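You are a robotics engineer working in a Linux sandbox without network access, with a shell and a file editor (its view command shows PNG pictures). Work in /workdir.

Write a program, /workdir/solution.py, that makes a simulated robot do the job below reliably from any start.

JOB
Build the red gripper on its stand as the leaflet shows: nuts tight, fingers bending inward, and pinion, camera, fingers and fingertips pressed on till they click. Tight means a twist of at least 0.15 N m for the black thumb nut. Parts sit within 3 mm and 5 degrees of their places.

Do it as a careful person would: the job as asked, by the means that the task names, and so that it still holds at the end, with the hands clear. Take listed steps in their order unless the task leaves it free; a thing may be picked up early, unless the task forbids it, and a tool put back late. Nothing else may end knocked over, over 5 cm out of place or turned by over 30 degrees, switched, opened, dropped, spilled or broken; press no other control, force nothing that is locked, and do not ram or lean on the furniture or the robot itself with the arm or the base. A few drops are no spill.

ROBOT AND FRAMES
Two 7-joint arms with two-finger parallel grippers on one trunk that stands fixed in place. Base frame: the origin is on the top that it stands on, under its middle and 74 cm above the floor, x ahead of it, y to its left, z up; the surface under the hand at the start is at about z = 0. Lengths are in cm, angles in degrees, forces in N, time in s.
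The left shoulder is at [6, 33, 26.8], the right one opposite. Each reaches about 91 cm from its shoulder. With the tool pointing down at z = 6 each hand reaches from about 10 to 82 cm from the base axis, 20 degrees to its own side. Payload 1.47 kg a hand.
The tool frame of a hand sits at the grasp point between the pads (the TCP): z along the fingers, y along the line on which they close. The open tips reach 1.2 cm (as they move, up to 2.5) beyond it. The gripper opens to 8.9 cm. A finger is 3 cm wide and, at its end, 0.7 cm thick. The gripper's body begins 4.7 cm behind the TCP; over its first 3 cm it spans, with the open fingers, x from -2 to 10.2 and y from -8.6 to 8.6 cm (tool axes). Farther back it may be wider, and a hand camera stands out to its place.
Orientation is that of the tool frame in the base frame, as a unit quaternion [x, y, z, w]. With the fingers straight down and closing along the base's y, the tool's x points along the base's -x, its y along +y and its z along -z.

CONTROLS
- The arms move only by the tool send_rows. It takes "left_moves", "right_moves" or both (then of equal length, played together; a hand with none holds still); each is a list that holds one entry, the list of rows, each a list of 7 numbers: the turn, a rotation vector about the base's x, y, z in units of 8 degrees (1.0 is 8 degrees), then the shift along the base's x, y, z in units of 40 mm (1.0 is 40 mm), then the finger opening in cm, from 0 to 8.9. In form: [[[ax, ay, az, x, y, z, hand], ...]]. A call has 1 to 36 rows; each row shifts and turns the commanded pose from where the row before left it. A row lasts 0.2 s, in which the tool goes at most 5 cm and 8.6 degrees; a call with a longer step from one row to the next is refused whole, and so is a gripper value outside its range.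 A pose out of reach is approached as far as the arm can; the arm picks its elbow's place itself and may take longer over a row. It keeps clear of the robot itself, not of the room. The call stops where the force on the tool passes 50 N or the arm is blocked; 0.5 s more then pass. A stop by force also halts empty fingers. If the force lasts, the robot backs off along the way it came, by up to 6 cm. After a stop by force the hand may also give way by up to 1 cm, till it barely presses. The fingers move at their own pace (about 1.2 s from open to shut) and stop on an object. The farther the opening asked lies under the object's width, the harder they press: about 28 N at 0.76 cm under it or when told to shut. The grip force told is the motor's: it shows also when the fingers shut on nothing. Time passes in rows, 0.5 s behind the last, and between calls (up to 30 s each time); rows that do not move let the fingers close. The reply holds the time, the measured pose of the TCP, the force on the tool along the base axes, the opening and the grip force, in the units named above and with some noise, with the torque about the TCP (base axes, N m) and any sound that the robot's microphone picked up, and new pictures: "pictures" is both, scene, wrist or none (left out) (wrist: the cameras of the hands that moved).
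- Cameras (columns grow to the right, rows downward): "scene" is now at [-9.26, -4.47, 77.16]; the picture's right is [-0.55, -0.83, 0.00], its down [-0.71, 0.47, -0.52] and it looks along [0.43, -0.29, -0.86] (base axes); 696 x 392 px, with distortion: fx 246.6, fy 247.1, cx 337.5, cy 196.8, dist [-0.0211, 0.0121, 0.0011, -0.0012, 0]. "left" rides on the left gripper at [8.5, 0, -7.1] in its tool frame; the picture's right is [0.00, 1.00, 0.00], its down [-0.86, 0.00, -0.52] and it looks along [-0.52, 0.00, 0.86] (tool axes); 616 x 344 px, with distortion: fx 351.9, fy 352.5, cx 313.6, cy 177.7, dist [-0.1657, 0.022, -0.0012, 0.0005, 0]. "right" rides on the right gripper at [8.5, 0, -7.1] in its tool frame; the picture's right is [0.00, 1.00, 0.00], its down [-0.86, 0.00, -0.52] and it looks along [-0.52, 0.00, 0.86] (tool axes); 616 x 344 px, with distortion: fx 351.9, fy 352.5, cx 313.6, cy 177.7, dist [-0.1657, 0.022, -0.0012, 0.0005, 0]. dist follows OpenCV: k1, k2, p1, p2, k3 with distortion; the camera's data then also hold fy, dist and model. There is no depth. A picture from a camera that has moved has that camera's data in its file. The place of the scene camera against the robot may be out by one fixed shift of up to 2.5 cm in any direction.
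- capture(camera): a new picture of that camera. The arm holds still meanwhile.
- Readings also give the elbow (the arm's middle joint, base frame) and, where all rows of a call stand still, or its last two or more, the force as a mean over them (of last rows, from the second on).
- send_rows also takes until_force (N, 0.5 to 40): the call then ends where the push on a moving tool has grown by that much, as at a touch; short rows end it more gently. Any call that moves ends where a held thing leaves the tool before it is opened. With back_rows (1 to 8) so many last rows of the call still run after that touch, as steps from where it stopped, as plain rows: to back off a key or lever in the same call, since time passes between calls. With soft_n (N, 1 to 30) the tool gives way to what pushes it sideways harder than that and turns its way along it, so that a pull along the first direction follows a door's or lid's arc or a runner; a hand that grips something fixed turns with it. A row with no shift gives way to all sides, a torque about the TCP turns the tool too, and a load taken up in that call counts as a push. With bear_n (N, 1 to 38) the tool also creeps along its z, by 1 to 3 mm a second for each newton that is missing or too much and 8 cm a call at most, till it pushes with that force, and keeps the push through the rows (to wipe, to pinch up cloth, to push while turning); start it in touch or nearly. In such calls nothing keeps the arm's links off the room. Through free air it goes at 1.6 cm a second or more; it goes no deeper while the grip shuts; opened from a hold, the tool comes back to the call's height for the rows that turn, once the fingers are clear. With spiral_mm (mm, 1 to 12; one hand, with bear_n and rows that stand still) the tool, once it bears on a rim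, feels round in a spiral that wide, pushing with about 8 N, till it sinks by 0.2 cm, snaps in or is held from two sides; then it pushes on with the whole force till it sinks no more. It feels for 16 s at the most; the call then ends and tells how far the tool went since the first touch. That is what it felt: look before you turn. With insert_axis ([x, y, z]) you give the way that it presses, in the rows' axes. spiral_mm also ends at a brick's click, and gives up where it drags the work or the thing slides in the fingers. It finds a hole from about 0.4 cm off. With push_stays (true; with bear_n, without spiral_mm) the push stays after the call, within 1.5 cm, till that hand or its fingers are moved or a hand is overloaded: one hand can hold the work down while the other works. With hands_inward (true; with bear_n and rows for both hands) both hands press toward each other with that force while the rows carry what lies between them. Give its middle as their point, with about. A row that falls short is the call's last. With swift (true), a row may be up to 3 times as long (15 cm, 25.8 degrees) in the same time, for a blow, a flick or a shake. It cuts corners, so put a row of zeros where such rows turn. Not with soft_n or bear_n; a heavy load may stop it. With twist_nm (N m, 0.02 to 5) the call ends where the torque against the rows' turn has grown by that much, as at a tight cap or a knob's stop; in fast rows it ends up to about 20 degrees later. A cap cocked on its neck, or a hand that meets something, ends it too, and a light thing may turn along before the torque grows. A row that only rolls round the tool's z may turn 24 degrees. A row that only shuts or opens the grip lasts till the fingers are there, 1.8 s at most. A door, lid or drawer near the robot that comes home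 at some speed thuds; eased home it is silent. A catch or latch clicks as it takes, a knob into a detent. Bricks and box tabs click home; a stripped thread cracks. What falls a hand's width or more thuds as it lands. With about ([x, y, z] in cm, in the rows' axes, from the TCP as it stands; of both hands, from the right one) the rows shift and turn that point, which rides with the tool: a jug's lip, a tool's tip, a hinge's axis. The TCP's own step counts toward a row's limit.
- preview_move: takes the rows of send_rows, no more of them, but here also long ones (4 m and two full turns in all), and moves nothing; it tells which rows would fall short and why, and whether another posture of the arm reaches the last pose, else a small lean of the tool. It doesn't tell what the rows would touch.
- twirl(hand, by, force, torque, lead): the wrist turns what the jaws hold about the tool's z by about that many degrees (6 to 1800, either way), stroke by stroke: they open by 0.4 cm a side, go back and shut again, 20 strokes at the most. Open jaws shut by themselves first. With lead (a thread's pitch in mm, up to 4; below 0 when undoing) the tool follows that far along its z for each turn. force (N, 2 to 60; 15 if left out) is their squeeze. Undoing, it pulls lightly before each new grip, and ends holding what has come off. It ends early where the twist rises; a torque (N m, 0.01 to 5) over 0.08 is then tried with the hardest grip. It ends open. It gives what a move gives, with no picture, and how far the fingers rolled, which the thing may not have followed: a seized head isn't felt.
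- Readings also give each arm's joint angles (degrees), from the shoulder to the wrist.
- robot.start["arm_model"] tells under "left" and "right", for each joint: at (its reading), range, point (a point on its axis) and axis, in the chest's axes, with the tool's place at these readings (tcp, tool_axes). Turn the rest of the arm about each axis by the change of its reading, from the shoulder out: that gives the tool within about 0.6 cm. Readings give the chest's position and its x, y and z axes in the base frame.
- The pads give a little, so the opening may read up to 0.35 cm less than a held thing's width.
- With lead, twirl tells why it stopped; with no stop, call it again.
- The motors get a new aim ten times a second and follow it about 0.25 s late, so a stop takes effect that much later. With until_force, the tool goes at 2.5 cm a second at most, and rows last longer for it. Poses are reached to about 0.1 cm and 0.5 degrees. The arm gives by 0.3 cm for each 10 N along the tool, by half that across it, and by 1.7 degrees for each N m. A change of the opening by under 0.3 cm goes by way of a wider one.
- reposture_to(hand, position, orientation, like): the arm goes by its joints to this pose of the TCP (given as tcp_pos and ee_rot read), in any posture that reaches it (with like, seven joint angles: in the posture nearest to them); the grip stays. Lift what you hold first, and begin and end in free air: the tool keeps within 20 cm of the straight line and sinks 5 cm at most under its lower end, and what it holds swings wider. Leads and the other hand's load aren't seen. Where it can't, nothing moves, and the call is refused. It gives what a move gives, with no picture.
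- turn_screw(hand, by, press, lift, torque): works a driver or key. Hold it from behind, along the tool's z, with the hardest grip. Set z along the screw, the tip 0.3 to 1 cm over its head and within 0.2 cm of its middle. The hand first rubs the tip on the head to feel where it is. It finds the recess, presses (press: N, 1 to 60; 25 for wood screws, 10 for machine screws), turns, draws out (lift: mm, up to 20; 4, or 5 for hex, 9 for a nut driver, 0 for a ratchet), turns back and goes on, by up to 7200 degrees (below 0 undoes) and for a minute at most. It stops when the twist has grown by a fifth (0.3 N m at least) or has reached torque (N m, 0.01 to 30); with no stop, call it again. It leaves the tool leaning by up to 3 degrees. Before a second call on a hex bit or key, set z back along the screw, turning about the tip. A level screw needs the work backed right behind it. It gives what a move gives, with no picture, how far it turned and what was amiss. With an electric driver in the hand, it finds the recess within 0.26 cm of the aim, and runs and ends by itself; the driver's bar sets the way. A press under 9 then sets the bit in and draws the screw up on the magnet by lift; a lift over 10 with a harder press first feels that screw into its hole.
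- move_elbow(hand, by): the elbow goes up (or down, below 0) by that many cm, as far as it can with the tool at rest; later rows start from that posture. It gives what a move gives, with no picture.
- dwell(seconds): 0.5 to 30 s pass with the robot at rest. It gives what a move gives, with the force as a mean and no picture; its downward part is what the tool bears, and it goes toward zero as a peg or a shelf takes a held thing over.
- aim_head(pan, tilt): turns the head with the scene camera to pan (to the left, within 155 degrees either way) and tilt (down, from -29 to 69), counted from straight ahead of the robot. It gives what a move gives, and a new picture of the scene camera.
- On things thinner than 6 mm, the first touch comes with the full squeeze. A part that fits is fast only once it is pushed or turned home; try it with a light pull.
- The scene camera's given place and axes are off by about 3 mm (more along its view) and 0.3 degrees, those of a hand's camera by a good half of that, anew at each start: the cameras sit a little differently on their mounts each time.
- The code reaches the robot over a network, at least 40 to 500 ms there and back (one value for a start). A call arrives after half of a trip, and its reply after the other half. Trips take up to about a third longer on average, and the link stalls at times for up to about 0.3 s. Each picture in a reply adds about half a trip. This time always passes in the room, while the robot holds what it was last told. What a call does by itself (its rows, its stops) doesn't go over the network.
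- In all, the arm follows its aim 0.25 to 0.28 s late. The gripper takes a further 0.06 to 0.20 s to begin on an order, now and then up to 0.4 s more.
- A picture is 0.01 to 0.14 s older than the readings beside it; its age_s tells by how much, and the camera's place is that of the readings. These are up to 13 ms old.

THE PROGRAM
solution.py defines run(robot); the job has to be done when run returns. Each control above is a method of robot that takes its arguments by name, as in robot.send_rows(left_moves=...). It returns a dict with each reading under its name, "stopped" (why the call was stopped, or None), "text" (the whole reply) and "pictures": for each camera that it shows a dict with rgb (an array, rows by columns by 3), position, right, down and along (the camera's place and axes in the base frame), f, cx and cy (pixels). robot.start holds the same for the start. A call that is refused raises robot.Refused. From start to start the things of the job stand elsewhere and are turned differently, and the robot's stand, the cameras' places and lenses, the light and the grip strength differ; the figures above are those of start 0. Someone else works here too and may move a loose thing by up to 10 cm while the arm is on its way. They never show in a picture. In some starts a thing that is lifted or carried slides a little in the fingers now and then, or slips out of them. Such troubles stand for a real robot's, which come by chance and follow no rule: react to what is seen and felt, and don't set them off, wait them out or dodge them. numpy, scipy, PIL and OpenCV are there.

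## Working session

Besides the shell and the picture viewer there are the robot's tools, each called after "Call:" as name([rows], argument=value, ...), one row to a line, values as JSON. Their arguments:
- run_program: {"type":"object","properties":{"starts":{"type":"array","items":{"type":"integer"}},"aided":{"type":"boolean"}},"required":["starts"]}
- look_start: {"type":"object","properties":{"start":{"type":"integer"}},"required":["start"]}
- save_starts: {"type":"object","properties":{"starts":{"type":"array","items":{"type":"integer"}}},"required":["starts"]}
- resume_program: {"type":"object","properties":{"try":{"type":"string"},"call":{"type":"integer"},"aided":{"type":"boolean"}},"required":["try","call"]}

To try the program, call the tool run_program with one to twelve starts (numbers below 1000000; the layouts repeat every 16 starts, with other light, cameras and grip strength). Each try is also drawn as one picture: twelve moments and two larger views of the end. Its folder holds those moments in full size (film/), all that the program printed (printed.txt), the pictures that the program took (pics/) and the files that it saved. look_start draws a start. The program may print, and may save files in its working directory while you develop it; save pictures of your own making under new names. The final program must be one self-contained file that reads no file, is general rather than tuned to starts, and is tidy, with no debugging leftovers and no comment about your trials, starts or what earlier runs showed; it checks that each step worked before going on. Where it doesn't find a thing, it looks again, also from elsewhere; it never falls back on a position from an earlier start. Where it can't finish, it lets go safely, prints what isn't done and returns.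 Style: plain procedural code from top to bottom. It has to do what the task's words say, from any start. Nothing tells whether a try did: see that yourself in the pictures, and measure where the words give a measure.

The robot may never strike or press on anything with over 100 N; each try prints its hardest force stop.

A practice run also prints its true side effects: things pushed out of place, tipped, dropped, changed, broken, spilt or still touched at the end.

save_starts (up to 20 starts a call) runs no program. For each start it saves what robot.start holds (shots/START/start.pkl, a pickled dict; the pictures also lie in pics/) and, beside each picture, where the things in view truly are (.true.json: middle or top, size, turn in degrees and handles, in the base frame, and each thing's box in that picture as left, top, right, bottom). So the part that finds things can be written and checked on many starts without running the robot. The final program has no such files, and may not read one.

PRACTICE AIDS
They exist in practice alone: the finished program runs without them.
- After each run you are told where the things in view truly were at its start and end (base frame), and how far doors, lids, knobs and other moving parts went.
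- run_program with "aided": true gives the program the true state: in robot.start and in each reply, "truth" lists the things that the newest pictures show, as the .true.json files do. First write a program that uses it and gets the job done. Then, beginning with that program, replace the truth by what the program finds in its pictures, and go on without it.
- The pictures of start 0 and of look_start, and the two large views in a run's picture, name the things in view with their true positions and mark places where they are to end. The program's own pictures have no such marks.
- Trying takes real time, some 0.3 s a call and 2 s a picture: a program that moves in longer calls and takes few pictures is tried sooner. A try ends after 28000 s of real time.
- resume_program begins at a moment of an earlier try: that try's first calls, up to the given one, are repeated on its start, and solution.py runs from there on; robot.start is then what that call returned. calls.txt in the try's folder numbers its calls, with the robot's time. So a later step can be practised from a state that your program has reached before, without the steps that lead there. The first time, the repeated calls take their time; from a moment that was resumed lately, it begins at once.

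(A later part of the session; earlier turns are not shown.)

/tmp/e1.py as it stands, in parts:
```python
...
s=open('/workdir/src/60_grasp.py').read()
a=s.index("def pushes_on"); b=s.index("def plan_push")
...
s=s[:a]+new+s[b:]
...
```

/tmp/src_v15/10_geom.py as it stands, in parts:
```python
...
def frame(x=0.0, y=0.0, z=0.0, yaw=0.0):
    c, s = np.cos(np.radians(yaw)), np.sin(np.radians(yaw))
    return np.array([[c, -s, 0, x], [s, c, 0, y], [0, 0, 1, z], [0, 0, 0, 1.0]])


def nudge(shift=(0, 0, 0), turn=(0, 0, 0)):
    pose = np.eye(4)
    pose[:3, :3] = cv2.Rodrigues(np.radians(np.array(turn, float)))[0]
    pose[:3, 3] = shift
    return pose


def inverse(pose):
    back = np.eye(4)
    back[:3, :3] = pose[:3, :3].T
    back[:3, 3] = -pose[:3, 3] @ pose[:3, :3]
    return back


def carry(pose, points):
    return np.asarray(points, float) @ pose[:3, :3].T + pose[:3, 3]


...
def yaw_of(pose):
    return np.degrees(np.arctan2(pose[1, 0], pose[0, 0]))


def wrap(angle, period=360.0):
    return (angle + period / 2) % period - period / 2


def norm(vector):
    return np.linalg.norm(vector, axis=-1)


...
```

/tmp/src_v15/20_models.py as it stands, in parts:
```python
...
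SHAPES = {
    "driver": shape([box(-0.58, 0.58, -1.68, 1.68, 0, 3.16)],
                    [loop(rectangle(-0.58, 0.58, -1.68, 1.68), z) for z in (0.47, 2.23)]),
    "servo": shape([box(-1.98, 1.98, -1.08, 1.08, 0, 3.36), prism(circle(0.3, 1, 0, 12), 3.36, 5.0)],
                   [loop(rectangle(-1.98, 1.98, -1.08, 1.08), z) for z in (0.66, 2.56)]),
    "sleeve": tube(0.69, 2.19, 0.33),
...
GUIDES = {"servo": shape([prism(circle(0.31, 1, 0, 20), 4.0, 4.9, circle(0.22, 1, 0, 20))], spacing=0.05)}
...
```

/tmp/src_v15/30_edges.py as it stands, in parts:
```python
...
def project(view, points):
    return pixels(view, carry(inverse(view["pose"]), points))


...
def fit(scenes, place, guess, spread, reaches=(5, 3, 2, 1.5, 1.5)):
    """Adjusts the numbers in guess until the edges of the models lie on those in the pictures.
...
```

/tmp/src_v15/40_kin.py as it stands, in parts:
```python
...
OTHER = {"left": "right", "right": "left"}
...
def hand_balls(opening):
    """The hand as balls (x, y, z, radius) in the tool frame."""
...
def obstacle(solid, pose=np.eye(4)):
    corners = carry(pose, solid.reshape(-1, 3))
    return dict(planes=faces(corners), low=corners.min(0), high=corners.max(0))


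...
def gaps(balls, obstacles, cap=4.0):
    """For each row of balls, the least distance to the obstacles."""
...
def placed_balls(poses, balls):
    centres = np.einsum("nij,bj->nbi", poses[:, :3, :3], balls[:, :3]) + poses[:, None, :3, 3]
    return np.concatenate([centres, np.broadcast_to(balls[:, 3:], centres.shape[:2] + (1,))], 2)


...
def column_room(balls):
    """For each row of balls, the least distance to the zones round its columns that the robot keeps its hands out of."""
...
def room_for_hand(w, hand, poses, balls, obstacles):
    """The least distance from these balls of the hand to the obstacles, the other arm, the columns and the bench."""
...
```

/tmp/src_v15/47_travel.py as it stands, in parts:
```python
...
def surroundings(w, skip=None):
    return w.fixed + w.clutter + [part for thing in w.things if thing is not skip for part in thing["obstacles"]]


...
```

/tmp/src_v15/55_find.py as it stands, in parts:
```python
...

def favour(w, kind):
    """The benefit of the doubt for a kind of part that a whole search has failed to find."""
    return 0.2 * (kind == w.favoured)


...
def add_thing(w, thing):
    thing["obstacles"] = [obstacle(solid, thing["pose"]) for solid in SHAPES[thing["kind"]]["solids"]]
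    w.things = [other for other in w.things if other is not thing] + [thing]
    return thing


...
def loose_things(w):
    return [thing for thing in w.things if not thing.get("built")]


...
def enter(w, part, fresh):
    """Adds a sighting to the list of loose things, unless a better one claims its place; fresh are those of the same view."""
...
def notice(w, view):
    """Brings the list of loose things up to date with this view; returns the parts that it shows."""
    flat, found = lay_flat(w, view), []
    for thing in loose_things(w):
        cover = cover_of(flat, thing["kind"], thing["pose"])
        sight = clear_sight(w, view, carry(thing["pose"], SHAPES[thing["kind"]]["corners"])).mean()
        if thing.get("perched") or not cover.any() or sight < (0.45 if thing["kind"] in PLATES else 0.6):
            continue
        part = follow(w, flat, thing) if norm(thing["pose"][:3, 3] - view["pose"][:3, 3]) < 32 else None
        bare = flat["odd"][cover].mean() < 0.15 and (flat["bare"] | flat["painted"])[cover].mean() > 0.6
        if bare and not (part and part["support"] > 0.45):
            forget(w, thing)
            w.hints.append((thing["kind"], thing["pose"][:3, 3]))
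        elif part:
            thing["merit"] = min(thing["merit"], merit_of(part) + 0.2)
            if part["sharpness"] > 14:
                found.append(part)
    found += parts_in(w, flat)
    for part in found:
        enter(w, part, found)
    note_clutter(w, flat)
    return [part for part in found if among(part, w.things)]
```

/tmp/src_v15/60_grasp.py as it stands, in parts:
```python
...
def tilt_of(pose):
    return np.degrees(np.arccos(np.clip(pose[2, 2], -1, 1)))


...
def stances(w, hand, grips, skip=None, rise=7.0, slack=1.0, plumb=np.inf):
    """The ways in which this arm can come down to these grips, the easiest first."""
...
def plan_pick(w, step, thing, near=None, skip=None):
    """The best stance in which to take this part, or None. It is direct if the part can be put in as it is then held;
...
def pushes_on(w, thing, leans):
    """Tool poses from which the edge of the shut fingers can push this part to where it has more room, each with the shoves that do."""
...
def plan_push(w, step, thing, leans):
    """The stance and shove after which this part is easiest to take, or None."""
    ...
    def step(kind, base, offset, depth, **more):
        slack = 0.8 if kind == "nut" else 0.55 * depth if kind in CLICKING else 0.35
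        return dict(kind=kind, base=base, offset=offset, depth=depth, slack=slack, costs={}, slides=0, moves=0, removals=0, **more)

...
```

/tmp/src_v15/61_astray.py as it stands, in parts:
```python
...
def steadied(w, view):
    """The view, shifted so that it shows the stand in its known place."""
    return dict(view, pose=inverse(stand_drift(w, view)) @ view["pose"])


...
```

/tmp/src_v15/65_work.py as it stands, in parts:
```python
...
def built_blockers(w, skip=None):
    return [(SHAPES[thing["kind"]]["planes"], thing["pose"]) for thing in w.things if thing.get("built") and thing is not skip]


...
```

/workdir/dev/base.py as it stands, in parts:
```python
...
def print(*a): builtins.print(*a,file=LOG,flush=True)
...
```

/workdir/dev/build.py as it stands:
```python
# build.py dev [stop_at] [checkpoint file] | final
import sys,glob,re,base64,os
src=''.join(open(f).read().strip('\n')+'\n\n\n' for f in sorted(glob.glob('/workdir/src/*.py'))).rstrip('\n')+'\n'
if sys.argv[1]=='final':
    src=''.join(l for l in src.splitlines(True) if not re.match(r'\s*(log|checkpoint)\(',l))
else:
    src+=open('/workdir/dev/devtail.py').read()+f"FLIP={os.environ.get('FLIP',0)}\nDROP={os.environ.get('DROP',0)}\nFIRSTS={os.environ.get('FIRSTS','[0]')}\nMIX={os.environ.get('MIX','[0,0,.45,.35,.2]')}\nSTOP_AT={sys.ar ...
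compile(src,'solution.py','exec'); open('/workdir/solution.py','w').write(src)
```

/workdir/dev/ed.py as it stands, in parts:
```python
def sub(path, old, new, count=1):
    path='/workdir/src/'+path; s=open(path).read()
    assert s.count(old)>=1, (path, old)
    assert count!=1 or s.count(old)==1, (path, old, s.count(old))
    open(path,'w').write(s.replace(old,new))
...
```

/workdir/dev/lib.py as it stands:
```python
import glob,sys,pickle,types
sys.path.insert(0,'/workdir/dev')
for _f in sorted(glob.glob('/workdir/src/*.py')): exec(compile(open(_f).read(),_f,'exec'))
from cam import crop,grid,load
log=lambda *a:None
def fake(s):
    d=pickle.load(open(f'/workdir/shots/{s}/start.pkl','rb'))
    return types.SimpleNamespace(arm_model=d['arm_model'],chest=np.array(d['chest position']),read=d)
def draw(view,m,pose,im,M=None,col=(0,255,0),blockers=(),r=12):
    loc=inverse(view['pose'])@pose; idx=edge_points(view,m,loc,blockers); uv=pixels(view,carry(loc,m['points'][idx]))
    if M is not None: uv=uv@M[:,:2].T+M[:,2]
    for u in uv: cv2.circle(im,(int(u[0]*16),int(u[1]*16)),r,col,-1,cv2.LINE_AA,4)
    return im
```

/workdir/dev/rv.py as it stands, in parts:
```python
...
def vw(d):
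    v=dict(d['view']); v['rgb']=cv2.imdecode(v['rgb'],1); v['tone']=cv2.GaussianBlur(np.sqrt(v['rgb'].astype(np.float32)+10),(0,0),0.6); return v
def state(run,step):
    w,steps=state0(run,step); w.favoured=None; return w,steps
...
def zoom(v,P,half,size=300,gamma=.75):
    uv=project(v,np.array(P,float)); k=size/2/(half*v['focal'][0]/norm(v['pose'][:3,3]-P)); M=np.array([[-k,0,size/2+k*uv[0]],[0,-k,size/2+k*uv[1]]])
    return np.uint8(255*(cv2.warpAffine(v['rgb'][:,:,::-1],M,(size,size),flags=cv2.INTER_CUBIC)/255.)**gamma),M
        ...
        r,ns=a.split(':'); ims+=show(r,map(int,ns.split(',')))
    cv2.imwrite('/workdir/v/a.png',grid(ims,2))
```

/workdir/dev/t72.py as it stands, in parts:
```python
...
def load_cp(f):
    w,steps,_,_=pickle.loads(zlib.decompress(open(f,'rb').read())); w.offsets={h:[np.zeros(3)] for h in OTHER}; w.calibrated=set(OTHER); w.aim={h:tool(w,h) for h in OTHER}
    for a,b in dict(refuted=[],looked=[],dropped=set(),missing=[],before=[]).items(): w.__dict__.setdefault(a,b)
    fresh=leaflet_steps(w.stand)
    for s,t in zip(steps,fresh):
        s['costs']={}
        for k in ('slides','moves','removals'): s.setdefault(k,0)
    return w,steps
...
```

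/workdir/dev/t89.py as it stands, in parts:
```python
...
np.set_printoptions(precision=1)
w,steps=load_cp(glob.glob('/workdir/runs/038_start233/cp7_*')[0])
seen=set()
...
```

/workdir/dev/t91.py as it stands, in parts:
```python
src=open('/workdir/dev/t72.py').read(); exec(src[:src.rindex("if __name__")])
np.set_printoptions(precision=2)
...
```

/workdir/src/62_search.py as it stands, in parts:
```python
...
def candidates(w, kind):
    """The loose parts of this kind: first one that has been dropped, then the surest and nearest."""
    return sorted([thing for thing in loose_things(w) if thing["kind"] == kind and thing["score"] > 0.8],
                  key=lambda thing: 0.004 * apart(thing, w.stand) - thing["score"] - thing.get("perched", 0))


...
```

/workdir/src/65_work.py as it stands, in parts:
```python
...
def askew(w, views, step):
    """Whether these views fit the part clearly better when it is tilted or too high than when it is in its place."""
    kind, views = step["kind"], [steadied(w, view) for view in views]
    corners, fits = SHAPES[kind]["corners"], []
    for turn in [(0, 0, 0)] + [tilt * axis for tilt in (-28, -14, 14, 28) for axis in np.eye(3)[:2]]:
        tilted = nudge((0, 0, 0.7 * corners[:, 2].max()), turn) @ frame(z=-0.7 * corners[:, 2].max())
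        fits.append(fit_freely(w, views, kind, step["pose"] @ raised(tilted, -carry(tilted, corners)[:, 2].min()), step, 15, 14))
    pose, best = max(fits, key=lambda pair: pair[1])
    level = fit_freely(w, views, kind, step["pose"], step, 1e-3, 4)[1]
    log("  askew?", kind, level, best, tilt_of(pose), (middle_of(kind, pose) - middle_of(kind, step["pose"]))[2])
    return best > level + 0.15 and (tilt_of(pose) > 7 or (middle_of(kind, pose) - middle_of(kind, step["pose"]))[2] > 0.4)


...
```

```bash
cd /workdir; python3 - <<'EOF'
exec(open('/workdir/dev/ed.py').read())
sub('55_find.py','''def favour(w, kind):''','''def turned_round(views, pose, blockers):
    """Whether these views show the shaft of a servo at this pose at its other end."""
    supports = []
    for end in (pose, pose @ frame(yaw=180)):
        scenes = [(view, GUIDES["servo"], blockers + [(SHAPES["servo"]["planes"][:1], end)]) for view in views]
        place = lambda n, k: inverse(views[k]["pose"]) @ end @ frame(*n)
        supports.append(max(fit(scenes, place, np.array([along, 0, 0, 0.0]), [0.1, 0.1, 1e-4, 1e-4])[1] for along in (0, -0.15, 0.15)))
    log("  shaft", supports)
    return supports[1] > supports[0] + 0.1


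def favour(w, kind):''')
sub('55_find.py','''    for part in found:
        enter(w, part, found)''','''    for part in found:
        if part["kind"] == "servo" and tilt_of(part["pose"]) < 8 and turned_round([view], part["pose"], flat["blockers"]):
            part["pose"] = part["pose"] @ frame(yaw=180)
        enter(w, part, found)''')
sub(W,'''    """Whether these views fit the part clearly better when it is tilted or too high than when it is in its place."""
    kind, views = step["kind"], [steadied(w, view) for view in views]
''','''    """Whether these views fit the part clearly better when it is tilted, too high or turned round than when it is in its place."""
    kind, views = step["kind"], [steadied(w, view) for view in views]
    if kind == "servo" and turned_round(views, step["pose"], built_blockers(w, step)):
        return True
''')
EOF
python3 dev/build.py dev; grep "039_\|start253" /tmp/b.txt | cut -c1-60; cat > dev/t92.py <<'EOF'
exec(open('/workdir/dev/rv.py').read().split("if __name__")[0])
def log(*a):
    if a[0]=='  shaft': print(np.round(a[1],2),end=' ')
for run in sys.argv[1:]:
    L=open(f'/workdir/runs/{run}/log.txt',errors='ignore').read().split('\n'); k=[i for i,l in enumerate(L) if 'fetch servo' in l][0]
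    n=[int(l.split()[1][1:]) for l in L[k:] if '  seen' in l][0]; V=views(run); v=vw(V[n]); w,steps=state(run,1); print(run,end=' ')
    old=candidates(w,'servo')[0]; print([round(wrap(yaw_of(p['pose'])-yaw_of(old['pose']))) for p in notice(w,v) if p['kind']=='servo'],end=' | ')
    m=[int(l.split()[1][1:]) for l in L[k:] if 'askew? servo' in l][0]; w,steps=state(run,2)
    vs=[steadied(w,vw(V[j])) for j in sorted(j for j in V if j<=m)[-3:]]
    print(turned_round(vs,steps[1]['pose'],built_blockers(w,steps[1])),flush=True)
EOF
(timeout 100 python3 dev/t92.py 039_start244 039_start255 039_start245 039_start246 039_start247 039_start248 > /tmp/a1.txt 2>&1 & timeout 100 python3 dev/t92.py 039_start249 039_start250 039_start251 039_start252 039_start253 039_start254 > /tmp/a2.txt 2>&1; wait); cat /tmp/a1.txt /tmp/a2.txt
```

```text
039_start244 4 -90.0 [-140.3   -9.4   44.1   70.2] [4.65 0.2
039_start245 5 -135.0 [-178.5  -26.3   29.7   54.2] [4.81 0.
039_start246 6 -90.5 [-140.4   -3.9   88.8   76.8] [4.86 0.2
039_start247 7 -134.5 [-188.2  -26.6   28.6   54.6] [4.75 0.
039_start248 8 -134.5 [-158.3  -26.5   27.    53.7] [4.76 0.
039_start249 9 -89.5 [-134.2   -6.    97.7   75. ] [4.68 0.2
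039_start250 10 -135.5 [-183.   -25.5   30.    54.3] [4.75 0
039_start251 11 -90.0 [-140.3  -10.4   42.4   70.1] [4.79 0.
039_start252 12 -90.0 [-140.1   -5.1   48.2   75.4] [4.83 0.
039_start253 13 -90.0 [-140.3   -3.4   89.7   77.1] [4.73 0.
039_start254 14 -90.0 [-140.2  -14.4   55.    66.2] [4.89 0.
039_start255 15 -135.5 [-140.6  -23.9   29.2   56.3] [5.01 0
039_start244 [0.48 0.06] [0.06 0.47] [-1] | [0.03 0.53] True
039_start255 [0.65 0.04] [0.09 0.53] [0] | [0.05 0.53] True
039_start245 [0.51 0.13] [0.51 0.13] [0] | [0.53 0.06] False
039_start246 [0.34 0.21] [0.34 0.21] [1] | [0.49 0.04] False
039_start247 [0.49 0.04] [0.5  0.05] [0] | [0.43 0.04] False
039_start248 [0.55 0.04] [0.56 0.04] [-1] | [0.55 0.06] False
039_start249 [0.56 0.08] [0.56 0.07] [0] | [0.55 0.07] False
039_start250 [0.42 0.06] [0.06 0.42] [0] | [0.49 0.07] False
039_start251 [0.52 0.03] [0.52 0.03] [0] | [0.56 0.05] False
039_start252 [0.44 0.1 ] [0.44 0.11] [0] | [0.47 0.04] False
039_start253 [0.42 0.05] [0.42 0.05] [0] | [0.45 0.04] False
039_start254 [0.52 0.03] [0.53 0.03] [0] | [0.47 0.04] False
```

```bash
cd /workdir; L=runs/039_start251/log.txt; n=$(grep -a -n "STEP 7" $L | head -1 | cut -d: -f1); tail -n +$n $L | grep -av "  stand \|jump\|  load\|peer\|grip" | sed -E 's/([0-9]\.[0-9]{2})[0-9]/\1/g; s/ +/ /g' | cut -c1-150 | head -30; echo ======; L=runs/039_start255/log.txt; n=$(grep -a -n "LOST" $L | head -1 | cut -d: -f1); tail -n +$n $L | grep -a "STEP\|fetch\|push\|no pick\|set down\|LOST\|fastened\|STOP\|inspect" | sed -E 's/([0-9]\.[0-9]{2})[0-9]/\1/g; s/ +/ /g' | cut -c1-140 | head -56
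```

```text
460 #217 === STEP 7 pinion cpu 98.74
460 #217 no pick pinion [10.06 26.16]
460 #217 no pick pinion [10.06 26.16]
467 #221 fetch camera left [16.07 21.72] 0.00 1.39 (0 0 -30 -0.45 0) [ 71 -18 0 173 -24 51 -19] False 40.74 0.35
491 #230 seen (([16.17 21.76] 1.31 0.68))
498 #232 down False [-0.00 0.09 0.05]
503 #235 set down camera [38. 6. 0.] 0.00 0.00 [ 50 26 0 117 -21 62 -26] -2.67 26.07
541 #239 down True [-0.04 -0.08 0.03]
544 #241 fetch finger left [10.83 20.92] 0.00 0.87 (0 180 -30 0 0) [ 83 -16 0 172 -12 54 -10] False 39.89 0.76
555 #244 seen (([10.83 20.90] 1.17 0.77))
562 #245 down False [-0.05 0.12 -0.07 ]
566 #248 set down finger [33.85 36.25 0. ] 0.00 0.00 [ 9 4 0 151 -31 50 -26] -3.68 25.98
605 #252 down True [-0.00 -0.11 0.01 ]
609 #254 push pinion left [10.27 26.07] [7.28 1.28 0. ] [-0.12 0.69 -0.70] [ 80 -2 0 166 0 60 -90] 0.13
622 #259 down False [ 0.02 -0.03 0.17]
628 #260 pushed [7.24 1.13 0.14] None
631 #261 fetch pinion left [17.00 27.12] 0.00 1.32 (0 0 45 0 0) [ -13 -5 0 169 26 60 -170] False 26.87 0.35
638 #265 seen ()
665 #279 push pinion left [ 0.54 27.55] [-3.19 1.16 0. ] [ 0.55 0.63 -0.53] [127 12 0 157 -4 69 125] 0.27
683 #285 down False [-0.89 -1.05 1.86]
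684 #286 push pinion left [ 0.54 27.55] [-3.19 1.16 0. ] [ 0.55 0.63 -0.53] [127 12 0 157 -4 69 125] 0.27
691 #289 down False [-0.83 -1.01 1.72]
692 #290 push pinion left [ 0.54 27.55] [-3.19 1.16 0. ] [ 0.55 0.63 -0.53] [127 12 0 157 -4 69 125] 0.27
700 #293 down False [-0.87 -1.03 1.74]
700 #294 push pinion right [ 0.54 27.55] [-3.19 1.16 0. ] [ 0.57 0.54 -0.61] [141 64 -35 85 141 -34 -14] 0.21
731 #307 calibrate right 3 [-0.03 -0.23 -0.07 0.04 0.01 0.01 -0.02 -0.08 -0.06] (0.60) [24.35 16.96 -0.01]
734 #308 no way right [ 65 15 5 108 -2 58 -109] [147 56 -35 92 140 -38 -13] 0
734 #308 push pinion right [ 0.54 27.55] [-3.19 1.16 0. ] [ 0.55 0.63 -0.53] [146 65 -35 97 117 -29 15] 0.27
734 #308 no way right [ 65 15 5 108 -2 58 -109] [153 56 -35 104 120 -34 12] 0
734 #308 push pinion right [ 0.54 27.55] [-3.19 1.16 0. ] [ 0.57 0.54 -0.61] [141 64 -35 85 141 -34 -14] 0.21
======
232 #109 LOST sleeve [14.46 19.11 9.57]
233 #110 STOP reposture_to stopped (left hand): the held thing left the tool; the commanded pose is now the measured one
252 #118 fetch sleeve left [43.35 25.37] 0.00 1.33 (0 0 0 0 0) [ 12 7 0 147 0 26 -93] True 4.73 1.38
285 #135 fastened True True
285 #135 === STEP 3 sleeve cpu 87.17
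285 #135 fetch sleeve left [60.93 43.04] 0.00 1.34 (0 0 0 0 0) [-10 32 0 107 0 40 73] True 4.41 2.51
332 #160 fastened True True
332 #160 === STEP 4 sleeve cpu 91.63
332 #160 fetch sleeve left [46.96 18.74] 0.00 1.10 (0 0 0 0 0) [ 19 14 0 137 0 29 -82] True 4.57 3.64
372 #180 STOP send_rows stopped in row 2 (left hand): it sank and bears again, or is held from two sides; the commanded pose is now the meas
375 #183 fastened True True
375 #183 === STEP 5 sleeve cpu 95.41
387 #192 inspected sleeve [11.69 27.79 0.77] [-0.29 0.95 0. ] 0.66 4
387 #192 no pick sleeve [12.02 26.75 ]
387 #192 no pick sleeve [12.02 26.75 ]
537 #218 inspected sleeve [77.99 74.61 0.97] [-0.29 0.85 0.43] 0.15 4
551 #229 inspected sleeve [92.08 50.28 0.91] [0.71 0.70 0. ] 0.39 4
1029 #328 no pick sleeve [100.40 59.07]
1029 #328 no pick sleeve [100.40 59.07]
1056 #339 inspected sleeve [81.82 62.62 0.94] [ 0.72 -0.69 0. ] 0.44 4
1056 #339 no pick sleeve [81.04 63.38]
1056 #339 no pick sleeve [81.04 63.38]
1065 #342 no pick sleeve [100.51 59.07]
1065 #342 no pick sleeve [100.51 59.07]
1108 #360 inspected sleeve [65.04 59.05 0.51] [ 0.40 -0.91 0. ] 0.14 4
1125 #370 inspected sleeve [58.94 53.67 0.62 ] [-0.16 0.98 0. ] 0.43 4
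1125 #370 fetch sleeve left [59.12 52.59] 90.00 1.30 (0 118) [-22 29 0 115 3 30 -15] False 42.86 0.67
1192 #398 inspected sleeve [25.68 13.75 6.16] [ 0.7 -0.71 0. ] 0.50 4
1192 #398 fetch sleeve left [24.92 14.53] 90.00 1.30 (80 26) [ 64 14 0 131 -21 79 42] False 26.93 0.33
1286 #429 inspected sleeve [82.40 40.43 0.74] [0.68 0.69 0.20] 0.46 4
1286 #429 no pick sleeve [81.65 39.67]
1286 #429 no pick sleeve [81.65 39.67]
1320 #440 no pick sleeve [102.05 60.75]
1320 #440 no pick sleeve [102.05 60.75]
1622 #493 inspected sleeve [71.29 61.76 0.56] [-0.73 -0.67 0. ] 0.26 4
1707 #519 inspected sleeve [75.93 69.57 0.59] [0.56 0.57 0.59] 0.28 4
1806 #550 inspected sleeve [71.98 64.37 0.80] [-0.98 0.17 0. ] 0.30 4
1882 #569 fetch sleeve left [61.56 53.60] 0.00 0.90 (0 0 0 0 0) [-20 38 0 98 0 44 160] True 7.59 0.47
1909 #581 inspected sleeve [59.01 53.52 0.49] [0.07 0.99 0. ] 0.36 4
1951 #595 no pick sleeve [85.47 82.31 ]
1970 #605 inspected sleeve [64.30 58.22 0.76] [-0.82 -0.56 0. ] 0.46 4
1970 #605 fetch sleeve left [65.21 58.84] 90.00 1.30 (0 106) [-21 47 0 81 -10 55 110] False 41.43 0.35
2024 #627 inspected sleeve [30.30 14.77 4.86] [0. 0. 1.] 0.41 4
2024 #627 fetch sleeve left [30.30 14.77] 0.00 1.30 (0 0 15 0.90 0.70) [ 37 -22 0 173 5 14 -9] True 18.68 0.28
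2083 #647 inspected sleeve [30.09 14.37 5.17] [ 0. -0. 1.] 0.45 4
2083 #647 fetch sleeve left [30.09 14.37] 0.00 1.30 (0 0 0 -0.45 0.70) [ 38 -15 0 161 0 34 156] True 11.95 0.14
2144 #667 inspected sleeve [29.56 14.29 5.70] [ 0. -0. 1.] 0.40 4
2144 #667 fetch sleeve left [29.56 14.29] 0.00 1.30 (0 0 -15 0 0.70) [ 41 -7 0 149 -6 53 -13] True 13.64 0.23
2218 #693 inspected sleeve [85.81 69.12 0.18] [-0.95 0.30 0. ] -0.42 4
2266 #710 inspected sleeve [28.56 13.67 5.35] [-0.01 0.59 0.80] 0.44 4
2266 #710 fetch sleeve right [28.58 13.02 ] 36.62 1.30 (12 114) [ 62 27 0 105 4 59 135] False 27.02 0.11
2335 #737 inspected sleeve [31.66 11.65 2.35] [-0. 0. 1.] 0.44 4
2335 #737 fetch sleeve right [31.66 11.65] 0.00 1.30 (0 0 0 0 0.70) [ 60 23 0 118 0 39 90] True 12.05 0.37
2404 #760 inspected sleeve [31.51 11.45 1.99] [0. 0. 1.] 0.43 4
2404 #760 fetch sleeve left [31.51 11.45] 0.00 1.30 (0 0 15 0 0) [ 39 -5 0 161 40 19 -93] True 13.56 0.13
2461 #778 no pick sleeve [87.72 81.43]
```

```bash
cd /workdir; cat > dev/t93.py <<'EOF'
src=open('/workdir/dev/t72.py').read(); exec(src[:src.rindex("if __name__")])
from collections import Counter
np.set_printoptions(precision=2)
if sys.argv[1]=='255':
    w,steps=load_cp(glob.glob('/workdir/runs/039_start255/cp5_*')[0]); step=steps[5]
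    P=nudge((11.75,27.79,.69))@frame(yaw=np.degrees(np.arctan2(.95,-.29)))@nudge(turn=(0,90,0))@frame(z=-1.095); k='sleeve'
elif sys.argv[1]=='251':
    w,steps=load_cp(glob.glob('/workdir/runs/039_start251/cp7_*')[0]); step=steps[7]; P=frame(.54,27.55); k='pinion'
    w.things=[t for t in w.things if t.get('built') or norm(t['pose'][:2,3]-[13,21])>5]
else:
    w,steps=load_cp(glob.glob('/workdir/runs/038_start233/cp7_*')[0]); step=steps[7]; P=frame(-.11,-6.66); k='pinion'
w.things=[t for t in w.things if t['kind']!=k or t.get('built')]; w.shunned=[]; w.favoured=None
t=add_thing(w,dict(kind=k,pose=P,score=1.3,scores={},merit=9,sharpness=12,perched=k=='sleeve',inspected=True))
print([(o['kind'],o['pose'][:2,3].round()) for o in loose_things(w) if norm(o['pose'][:2,3]-P[:2,3])<22],[(c['low'].round(),c['high'].round()) for c in w.clutter if norm(((c['low']+c['high'])/2-P[:3,3])[:2])<20])
for bare in (0,1):
  if bare: w.things=[o for o in w.things if o.get('built') or o is t]; w.clutter=[]
  print('pick',(lambda s:s and (s['total'],s['pose'][:3,2]))(plan_pick(w,step,t)))
  for leans in ((0,),(30,-30,50)):
    Q=pushes_on(w,t,leans); poses=np.array([p['pose'] for p in Q]).reshape(-1,4,4)
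    r=room_for_hand(w,'left',poses,hand_balls(0),surroundings(w,t)) if Q else np.zeros(1)
    O=[s for h in OTHER for s in stances(w,h,Q,t,slack=0,plumb=.9)]
    print(bare,leans,len(Q),(r>.08).sum(),r.max().round(2),len(O),Counter((s['hand'],round(np.degrees(np.arctan2(s['way'][1],s['way'][0])))) for s in O).most_common(8))
    p=plan_push(w,step,t,leans); print('   ',p and (p['hand'],p['shove'],p['pose'][:3,2],round(p['total'],1),round(p['room'],2),p['angles'].round()),flush=True)
EOF
(timeout 110 python3 dev/t93.py 255 > /tmp/a1.txt 2>&1 & timeout 110 python3 dev/t93.py 251 > /tmp/a2.txt 2>&1; wait); cat /tmp/a1.txt /tmp/a2.txt | cut -c1-330
```

```text
[('fingertip', array([ 7., 13.])), ('fingertip', array([12., 12.])), ('slider', array([17., 15.])), ('nut', array([27., 32.])), ('sleeve', array([12., 27.]))] []
pick None
0 (0,) 800 31 0.61 16 [(('left', 50), 6), (('right', 50), 6), (('left', 40), 2), (('right', 40), 2)]
    None
0 (30, -30, 50) 2400 16 0.74 16 [(('left', 50), 8), (('right', 50), 8)]
    None
pick None
1 (0,) 800 31 0.61 16 [(('left', 50), 6), (('right', 50), 6), (('left', 40), 2), (('right', 40), 2)]
    None
1 (30, -30, 50) 2400 17 0.96 16 [(('left', 50), 8), (('right', 50), 8)]
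    None
[('nut', array([4., 9.])), ('pinion', array([ 1., 28.]))] []
pick (np.float64(44.286858186176275), array([ 0.6 ,  0.6 , -0.53]))
0 (0,) 680 0 0.08 0 []
    None
0 (30, -30, 50) 2040 27 0.74 38 [(('left', -40), 13), (('right', -40), 9), (('left', 160), 6), (('right', 160), 6), (('left', -50), 2), (('right', -50), 2)]
    ('left', array([-3.19,  1.16,  0.  ]), array([ 0.56,  0.64, -0.53]), np.float64(105.0), np.float64(0.28), array([127.,  12.,   0., 157.,  -4.,  69., 125.]))
pick (np.float64(44.286858186176275), array([ 0.6 ,  0.6 , -0.53]))
1 (0,) 680 0 0.08 0 []
    None
1 (30, -30, 50) 2040 27 0.74 38 [(('left', -40), 13), (('right', -40), 9), (('left', 160), 6), (('right', 160), 6), (('left', -50), 2), (('right', -50), 2)]
    ('left', array([-3.19,  1.16,  0.  ]), array([ 0.56,  0.64, -0.53]), np.float64(105.0), np.float64(0.28), array([127.,  12.,   0., 157.,  -4.,  69., 125.]))
```

```bash
cd /workdir; cat > /tmp/q.py <<'EOF'
exec(open('/workdir/dev/rv.py').read().split("if __name__")[0])
V=views('039_start251'); ns=[n for n in sorted(V) if 225<=n<=279]; print(ns); ims=[]
for n in ns:
    v=vw(V[n]); P=np.array([6,26.5,.5]); uv=project(v,P)
    if carry(inverse(v['pose']),P)[2]>3 and -50<uv[0]<660 and -50<uv[1]<390:
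        im=zoom(v,P,10,300)[0]; cv2.putText(im,f'#{n}',(3,14),0,.5,(0,0,255),1); ims.append(im)
ims=ims[:10]; ims+=[np.zeros_like(ims[0])]*(-len(ims)%5)
cv2.imwrite('/workdir/v/a.png',np.vstack([np.hstack(ims[i:i+5]) for i in range(0,len(ims),5)]))
EOF
python3 /tmp/q.py; grep -a "^\(283\|284\|285\|259\) " runs/039_start251/texts.txt | cut -c1-420
```

```text
[225, 227, 230, 234, 238, 244, 247, 251, 265, 269, 272, 274, 276, 279]
259 send_rows {'until_force': 5} time: 621.6 | left_tcp_pos: [7.52, 24.25, 2.53] | left_ee_rot: [-0.083, 0.921, 0.38, -0.033] | left_wrist_force: [-0.3, 0.7, 0.3] | left_torque: [-0.01, -0.01, 0.01] | left_gripper_width: 0.01 | left_grasp_force: 21.2 | left_joint angles: [77.1, -2.1, 3.0, 166.4, 0.3, 60.6, -89.9] | left_elbow: [6.76, 28.99, 56.22] | right_tcp_pos: [-2.01, -78.4, 35.99] | right_ee_rot: [-0.643, 0.766,
283 reposture_to {'hand': 'left'} time: 679.6 | left_tcp_pos: [-1.59, 21.35, 6.83] | left_ee_rot: [0.875, -0.037, 0.302, -0.376] | left_wrist_force: [-0.4, -0.2, 0.7] | left_torque: [-0.01, -0.01, 0.0] | left_gripper_width: 0.01 | left_grasp_force: 22.0 | left_joint angles: [124.0, 9.3, 3.8, 147.4, -3.3, 80.9, 125.6] | left_elbow: [0.17, 24.91, 54.8] | right_tcp_pos: [-2.01, -78.4, 35.99] | right_ee_rot: [-0.643, 0.7
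284 send_rows {} time: 680.5 | left_tcp_pos: [-1.64, 21.35, 6.82] | left_ee_rot: [0.876, -0.037, 0.302, -0.375] | left_wrist_force: [0.7, -0.7, 0.5] | left_mean force: [-0.47, -0.24, 0.04] | left_torque: [0.0, 0.02, 0.0] | left_gripper_width: 0.01 | left_grasp_force: 21.3 | left_joint angles: [124.0, 9.3, 3.9, 147.4, -3.3, 80.9, 125.6] | left_elbow: [0.17, 24.91, 54.8] | right_tcp_pos: [-2.01, -78.4, 35.99] | right_e
285 send_rows {'until_force': 5} time: 683.2 | left_tcp_pos: [0.85, 24.18, 4.56] | left_ee_rot: [0.876, -0.037, 0.302, -0.375] | left_wrist_force: [0.6, 0.1, 0.2] | left_torque: [0.01, 0.0, 0.0] | left_gripper_width: 0.01 | left_grasp_force: 21.8 | left_joint angles: [123.2, 9.1, 4.0, 154.6, -3.9, 73.9, 125.8] | left_elbow: [0.59, 25.36, 55.13] | left hand out of reach, approached as far as the arm can: row 10 (row 1
```

View /workdir/v/a.png

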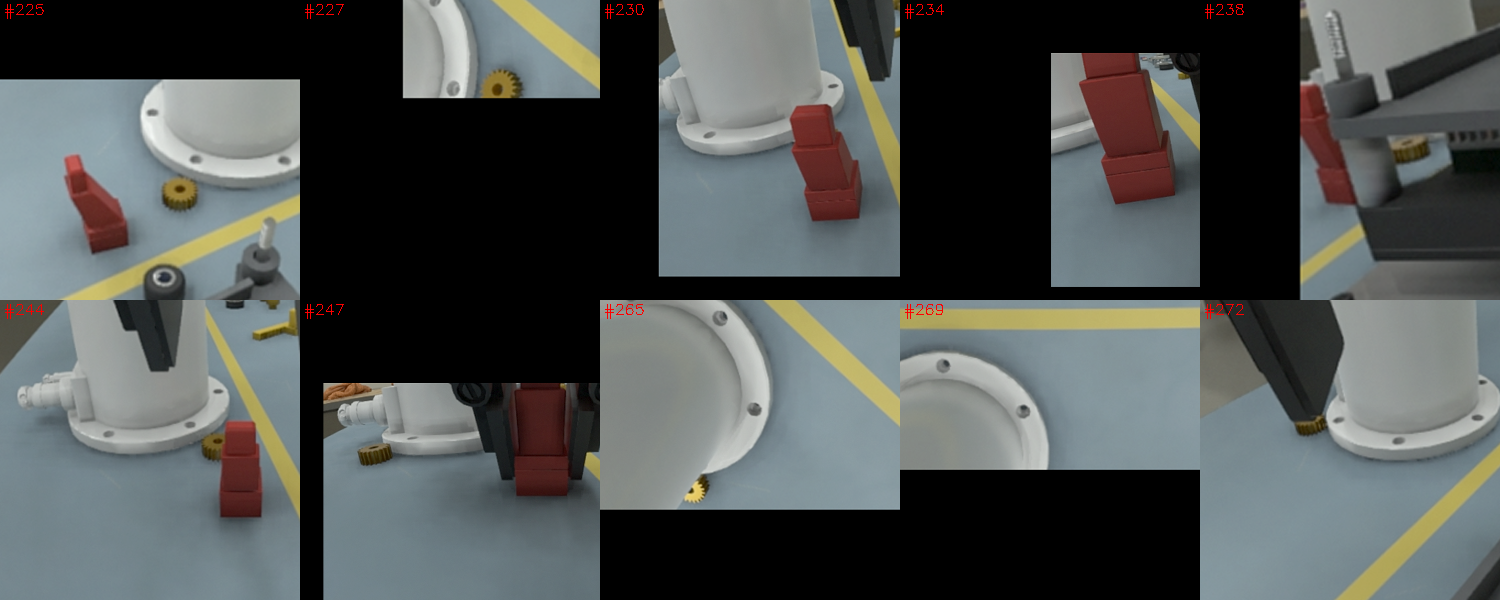

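```bash
cd /workdir; grep -a "^\(285\|289\) " runs/039_start251/texts.txt | sed 's/.*left hand out/left hand out/' | cut -c1-500; cat > dev/t94.py <<'EOF'
src=open('/workdir/dev/t93.py').read(); exec(src[:src.index("for bare in")])
own=[obstacle(solid, t["pose"]) for solid in SHAPES[k]["solids"]]; B=hand_balls(0)
for leans in ((0,),(30,-30,50)):
  Q=pushes_on(w,t,leans)
  for s in stances(w,'left',Q,t,slack=0,plumb=.9)[:9]:
    path=np.array([nudge(d*s['way'])@s['pose'] for d in range(9)]); pl=placed_balls(path,B)
    r=room_for_hand(w,'left',path,B,surroundings(w,t)); worst=np.array([column_room(pl[r.argmin()][j:j+1][None])[0] for j in range(len(B))])
    print(s['way'][:2],s['pose'][:3,2],s['pose'][:3,0],'own',gaps(pl[:1],own).round(2),[round(norm(x),1) for x in s['shoves']],r,B[worst.argmin()],worst.min().round(2))
EOF
python3 dev/t94.py 255 | cut -c1-250; python3 dev/t89.py 2>&1 | tail -12 | cut -c1-200; head -20 dev/t89.py | cut -c1-200
```

```text
left hand out of reach, approached as far as the arm can: row 10 (row 10: the arm would meet the robot's body; short by 0.3 cm and 0.0 degrees) | right_tcp_pos: [-2.01, -78.4, 35.99] | right_ee_rot: [-0.643, 0.766, 0.0, -0.001] | right_wrist_force: [-0.1, 0.2, 0.1] | right_torque: [0.04, -0.01, -0.05] | right_gripper_width: 8.86 | right_grasp_force: 0.2 | right_joint angles: [-98.4, -3.2, -1.5, 98.9, -0.1, 84.2, 0.0] | right_elbow: [5.22, -36.35, 56.22] | left joints allow a turn about the tool'
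left hand out of reach, approached as far as the arm can: row 11 (row 11: the arm would meet the robot's body; short by 0.5 cm and 0.0 degrees) | right_tcp_pos: [-2.01, -78.4, 35.99] | right_ee_rot: [-0.643, 0.766, 0.0, -0.001] | right_wrist_force: [0.9, -0.5, -0.1] | right_torque: [0.03, -0.02, 0.03] | right_gripper_width: 8.86 | right_grasp_force: 0.0 | right_joint angles: [-98.4, -3.2, -1.6, 98.9, -0.1, 84.2, 0.0] | right_elbow: [5.21, -36.58, 56.31] | left joints allow a turn about the tool'
[('fingertip', array([ 7., 13.])), ('fingertip', array([12., 12.])), ('slider', array([17., 15.])), ('nut', array([27., 32.])), ('sleeve', array([12., 27.]))] []
[0.64 0.77] [-0.54  0.45 -0.71] [0.64 0.77 0.  ] own [0.41] [np.float64(8.4)] [ 0.61  0.24 -0.01 -0.24 -0.38 -0.4  -0.29 -0.07  0.16] [ 0.   -4.4  -4.1   0.95] -0.4
[0.64 0.77] [-0.54  0.45 -0.71] [-0.64 -0.77  0.  ] own [0.41] [np.float64(8.4)] [ 0.61  0.24 -0.01 -0.24 -0.38 -0.4  -0.29 -0.07  0.16] [ 0.    4.4  -4.1   0.95] -0.4
[0.64 0.77] [-0.54  0.45 -0.71] [0.64 0.77 0.  ] own [0.46] [np.float64(8.4)] [ 0.54  0.16 -0.1  -0.33 -0.48 -0.5  -0.38 -0.16  0.08] [ 0.   -4.4  -4.1   0.95] -0.5
[0.64 0.77] [-0.54  0.45 -0.71] [-0.64 -0.77  0.  ] own [0.46] [np.float64(8.4)] [ 0.54  0.16 -0.1  -0.33 -0.48 -0.5  -0.38 -0.16  0.08] [ 0.    4.4  -4.1   0.95] -0.5
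[0.64 0.77] [-0.54  0.45 -0.71] [0.64 0.77 0.  ] own [0.36] [np.float64(8.4)] [ 0.44  0.44  0.19 -0.01 -0.14 -0.15 -0.05  0.15  0.37] [ 0.   -4.4  -4.1   0.95] -0.15
[0.64 0.77] [-0.54  0.45 -0.71] [-0.64 -0.77  0.  ] own [0.36] [np.float64(8.4)] [ 0.38  0.44  0.19 -0.01 -0.14 -0.15 -0.05  0.15  0.37] [ 0.    4.4  -4.1   0.95] -0.15
[0.77 0.64] [-0.45  0.54 -0.71] [0.77 0.64 0.  ] own [0.43] [np.float64(8.4)] [0.5  0.28 0.09 0.   0.02 0.13 0.32 0.56 0.92] [ 0.   -4.4  -4.1   0.95] 0.0
[0.77 0.64] [-0.45  0.54 -0.71] [-0.77 -0.64  0.  ] own [0.43] [np.float64(8.4)] [0.5  0.28 0.09 0.   0.02 0.13 0.32 0.56 0.92] [ 0.    4.4  -4.1   0.95] 0.0
[0.64 0.77] [-0.8   0.27 -0.53] [-0.56 -0.66  0.5 ] own [0.43] [np.float64(8.4)] [ 0.66  0.53  0.25  0.05 -0.18 -0.33 -0.34 -0.2  -0.24] [1.25 0.32 2.13 0.32] -0.34
[0.64 0.77] [-0.8   0.27 -0.53] [-0.56 -0.66  0.5 ] own [0.41] [np.float64(8.4)] [ 0.74  0.44  0.16 -0.04 -0.27 -0.42 -0.43 -0.29 -0.14] [1.25 0.32 2.13 0.32] -0.43
[0.64 0.77] [-0.8   0.27 -0.53] [ 0.56  0.66 -0.5 ] own [0.41] [np.float64(8.4)] [ 0.25  0.25 -0.1  -1.06 -1.66 -1.71 -1.65 -1.07 -0.11] [-1.25 -0.32  2.13  0.32] -0.42
[0.64 0.77] [-0.8   0.27 -0.53] [ 0.56  0.66 -0.5 ] own [0.43] [np.float64(8.4)] [ 0.25  0.25 -0.12 -1.1  -1.69 -1.71 -1.67 -1.1  -0.13] [-1.25 -0.32  2.13  0.32] -0.33
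[0.64 0.77] [-0.8   0.27 -0.53] [-0.56 -0.66  0.5 ] own [0.31] [np.float64(8.4)] [ 0.59  0.75  0.48  0.27  0.04 -0.1  -0.24 -0.44 -0.47] [1.25 0.32 2.13 0.32] 0.29
[0.64 0.77] [-0.8   0.27 -0.53] [ 0.56  0.66 -0.5 ] own [0.41] [np.float64(8.4)] [ 0.25  0.22 -0.07 -0.96 -1.56 -1.71 -1.56 -0.93 -0.23] [-1.25 -0.32  2.13  0.32] -0.65
[0.64 0.77] [-0.8   0.27 -0.53] [ 0.56  0.66 -0.5 ] own [0.31] [np.float64(8.4)] [ 0.25  0.25 -0.17 -1.15 -1.71 -1.71 -1.71 -1.16 -0.35] [-1.25 -0.32  2.13  0.32] 0.04
[0.64 0.77] [-0.8   0.27 -0.53] [-0.56 -0.66  0.5 ] own [0.41] [np.float64(8.4)] [ 0.62  0.22 -0.07 -0.26 -0.5  -0.65 -0.66 -0.52 -0.23] [1.25 0.32 2.13 0.32] -0.66
037_start110 l [-155   -5  -41  162  153  -35  153] [-3.7 21.9  5.5] [ 0.2 -0.1 -1. ] open 3.06 col 0.9 fold 12.1 mast hand 9.0 arm 9.0 wrist-col 11.0 5
037_start110 l [-141    9  -38  158  156  -40  -23] [-4.2 22.5  6.2] [ 0.3 -0.3 -0.9] open 3.06 col 0.6 fold 12.8 mast hand 9.0 arm 9.0 wrist-col 12.1 5
037_start110 l [-148  -33  -52  174  -52   72   -7] [-3.8 21.7  4.7] [ 0.5 -0.3 -0.8] open 2.99 col 1.5 fold 15.8 mast hand 9.0 arm 9.0 wrist-col 8.3 3
038_start233 r [ 64 -20   6 174  13  62   7] [  6.1 -23.2   4.5] [-0.4 -0.5 -0.8] open 2.56 col 0.1 fold 14.5 mast hand 9.0 arm 9.0 wrist-col 8.3 3
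038_start233 r [ 134   -7   -1  170  -89   42 -115] [-3.5 -6.7  3.7] [ 0.3  0.6 -0.7] open 0.02 col -0.1 fold 22.0 mast hand 0.5 arm 9.0 wrist-col 10.1 3
038_start233 r [ 132   -8    1  170  -89   42 -115] [-3.5 -6.7  3.8] [ 0.3  0.6 -0.7] open 0.02 col -0.0 fold 21.9 mast hand 0.6 arm 9.0 wrist-col 10.1 3
038_start238 l [-138  -12  -53  166  143  -38  -20] [-3.6 21.8  5.6] [ 0.2 -0.2 -1. ] open 3.16 col 0.5 fold 11.3 mast hand 9.0 arm 9.0 wrist-col 10.3 5
038_start238 l [-147   -1  -54  160  158  -33  -28] [-3.6 21.6  4.7] [ 0.2 -0.1 -1. ] open 3.16 col 1.4 fold 12.8 mast hand 9.0 arm 9.0 wrist-col 11.6 5
038_start238 l [-137  -11  -55  164  144  -37  -20] [-3.7 21.7  5.5] [ 0.2 -0.2 -1. ] open 3.16 col 0.7 fold 11.6 mast hand 9.0 arm 9.0 wrist-col 10.6 5
038_start238 l [-156   -5  -41  162  153  -34  153] [-3.6 21.6  5.3] [ 0.2 -0.1 -1. ] open 3.02 col 0.9 fold 12.1 mast hand 9.0 arm 9.0 wrist-col 10.9 5
039_start251 l [123   9   4 155  -4  74 126] [ 0.8 24.2  4.6] [ 0.6  0.6 -0.5] open 0.01 col 1.6 fold 19.2 mast hand 6.4 arm 3.6 wrist-col 17.4 3
039_start251 l [122   9   5 155  -4  74 126] [ 0.9 24.2  4.4] [ 0.6  0.6 -0.5] open 0.01 col 1.5 fold 19.3 mast hand 6.4 arm 3.6 wrist-col 17.3 3
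src=open('/workdir/dev/t72.py').read(); exec(src[:src.rindex("if __name__")])
import re
np.set_printoptions(precision=1)
w,steps=load_cp(glob.glob('/workdir/runs/038_start233/cp7_*')[0])
seen=set()
for f in sorted(glob.glob('/workdir/runs/0[23]*/texts.txt')):
    for l in open(f):
        if "robot's body" not in l: continue
        h=re.search(r'(\w+) hand out of reach',l)
        if not h: continue
        h=h[1]; g=lambda k: np.array(eval(re.search(h+'_'+k+r': (\[[^\]]*\]|[\d.]+)',l)[1]))
        a=g('joint angles'); key=(h,tuple(np.round(a/8)))
        if key in seen: continue
        seen.add(key)
        try: w.arm_model=load_cp(glob.glob(f[:-9]+'cp*_*')[0])[0].arm_model
        except Exception: pass
        poses,balls=arm_balls(w,h,a); op=float(g('gripper_width')); hb=placed_balls(poses,hand_balls(op))
        sh=np.array([*SHOULDERS[h],26.8]); body=hb[:,hb[0,:,3]>1.9]
        upper,off=balls[:,2:3,:3]-sh,body[...,:3]-sh; al=np.clip((off*upper).sum(2)/(upper*upper).sum(2),0,1)
        folded=(norm(off-al[...,None]*upper)-body[...,3]).min()
```

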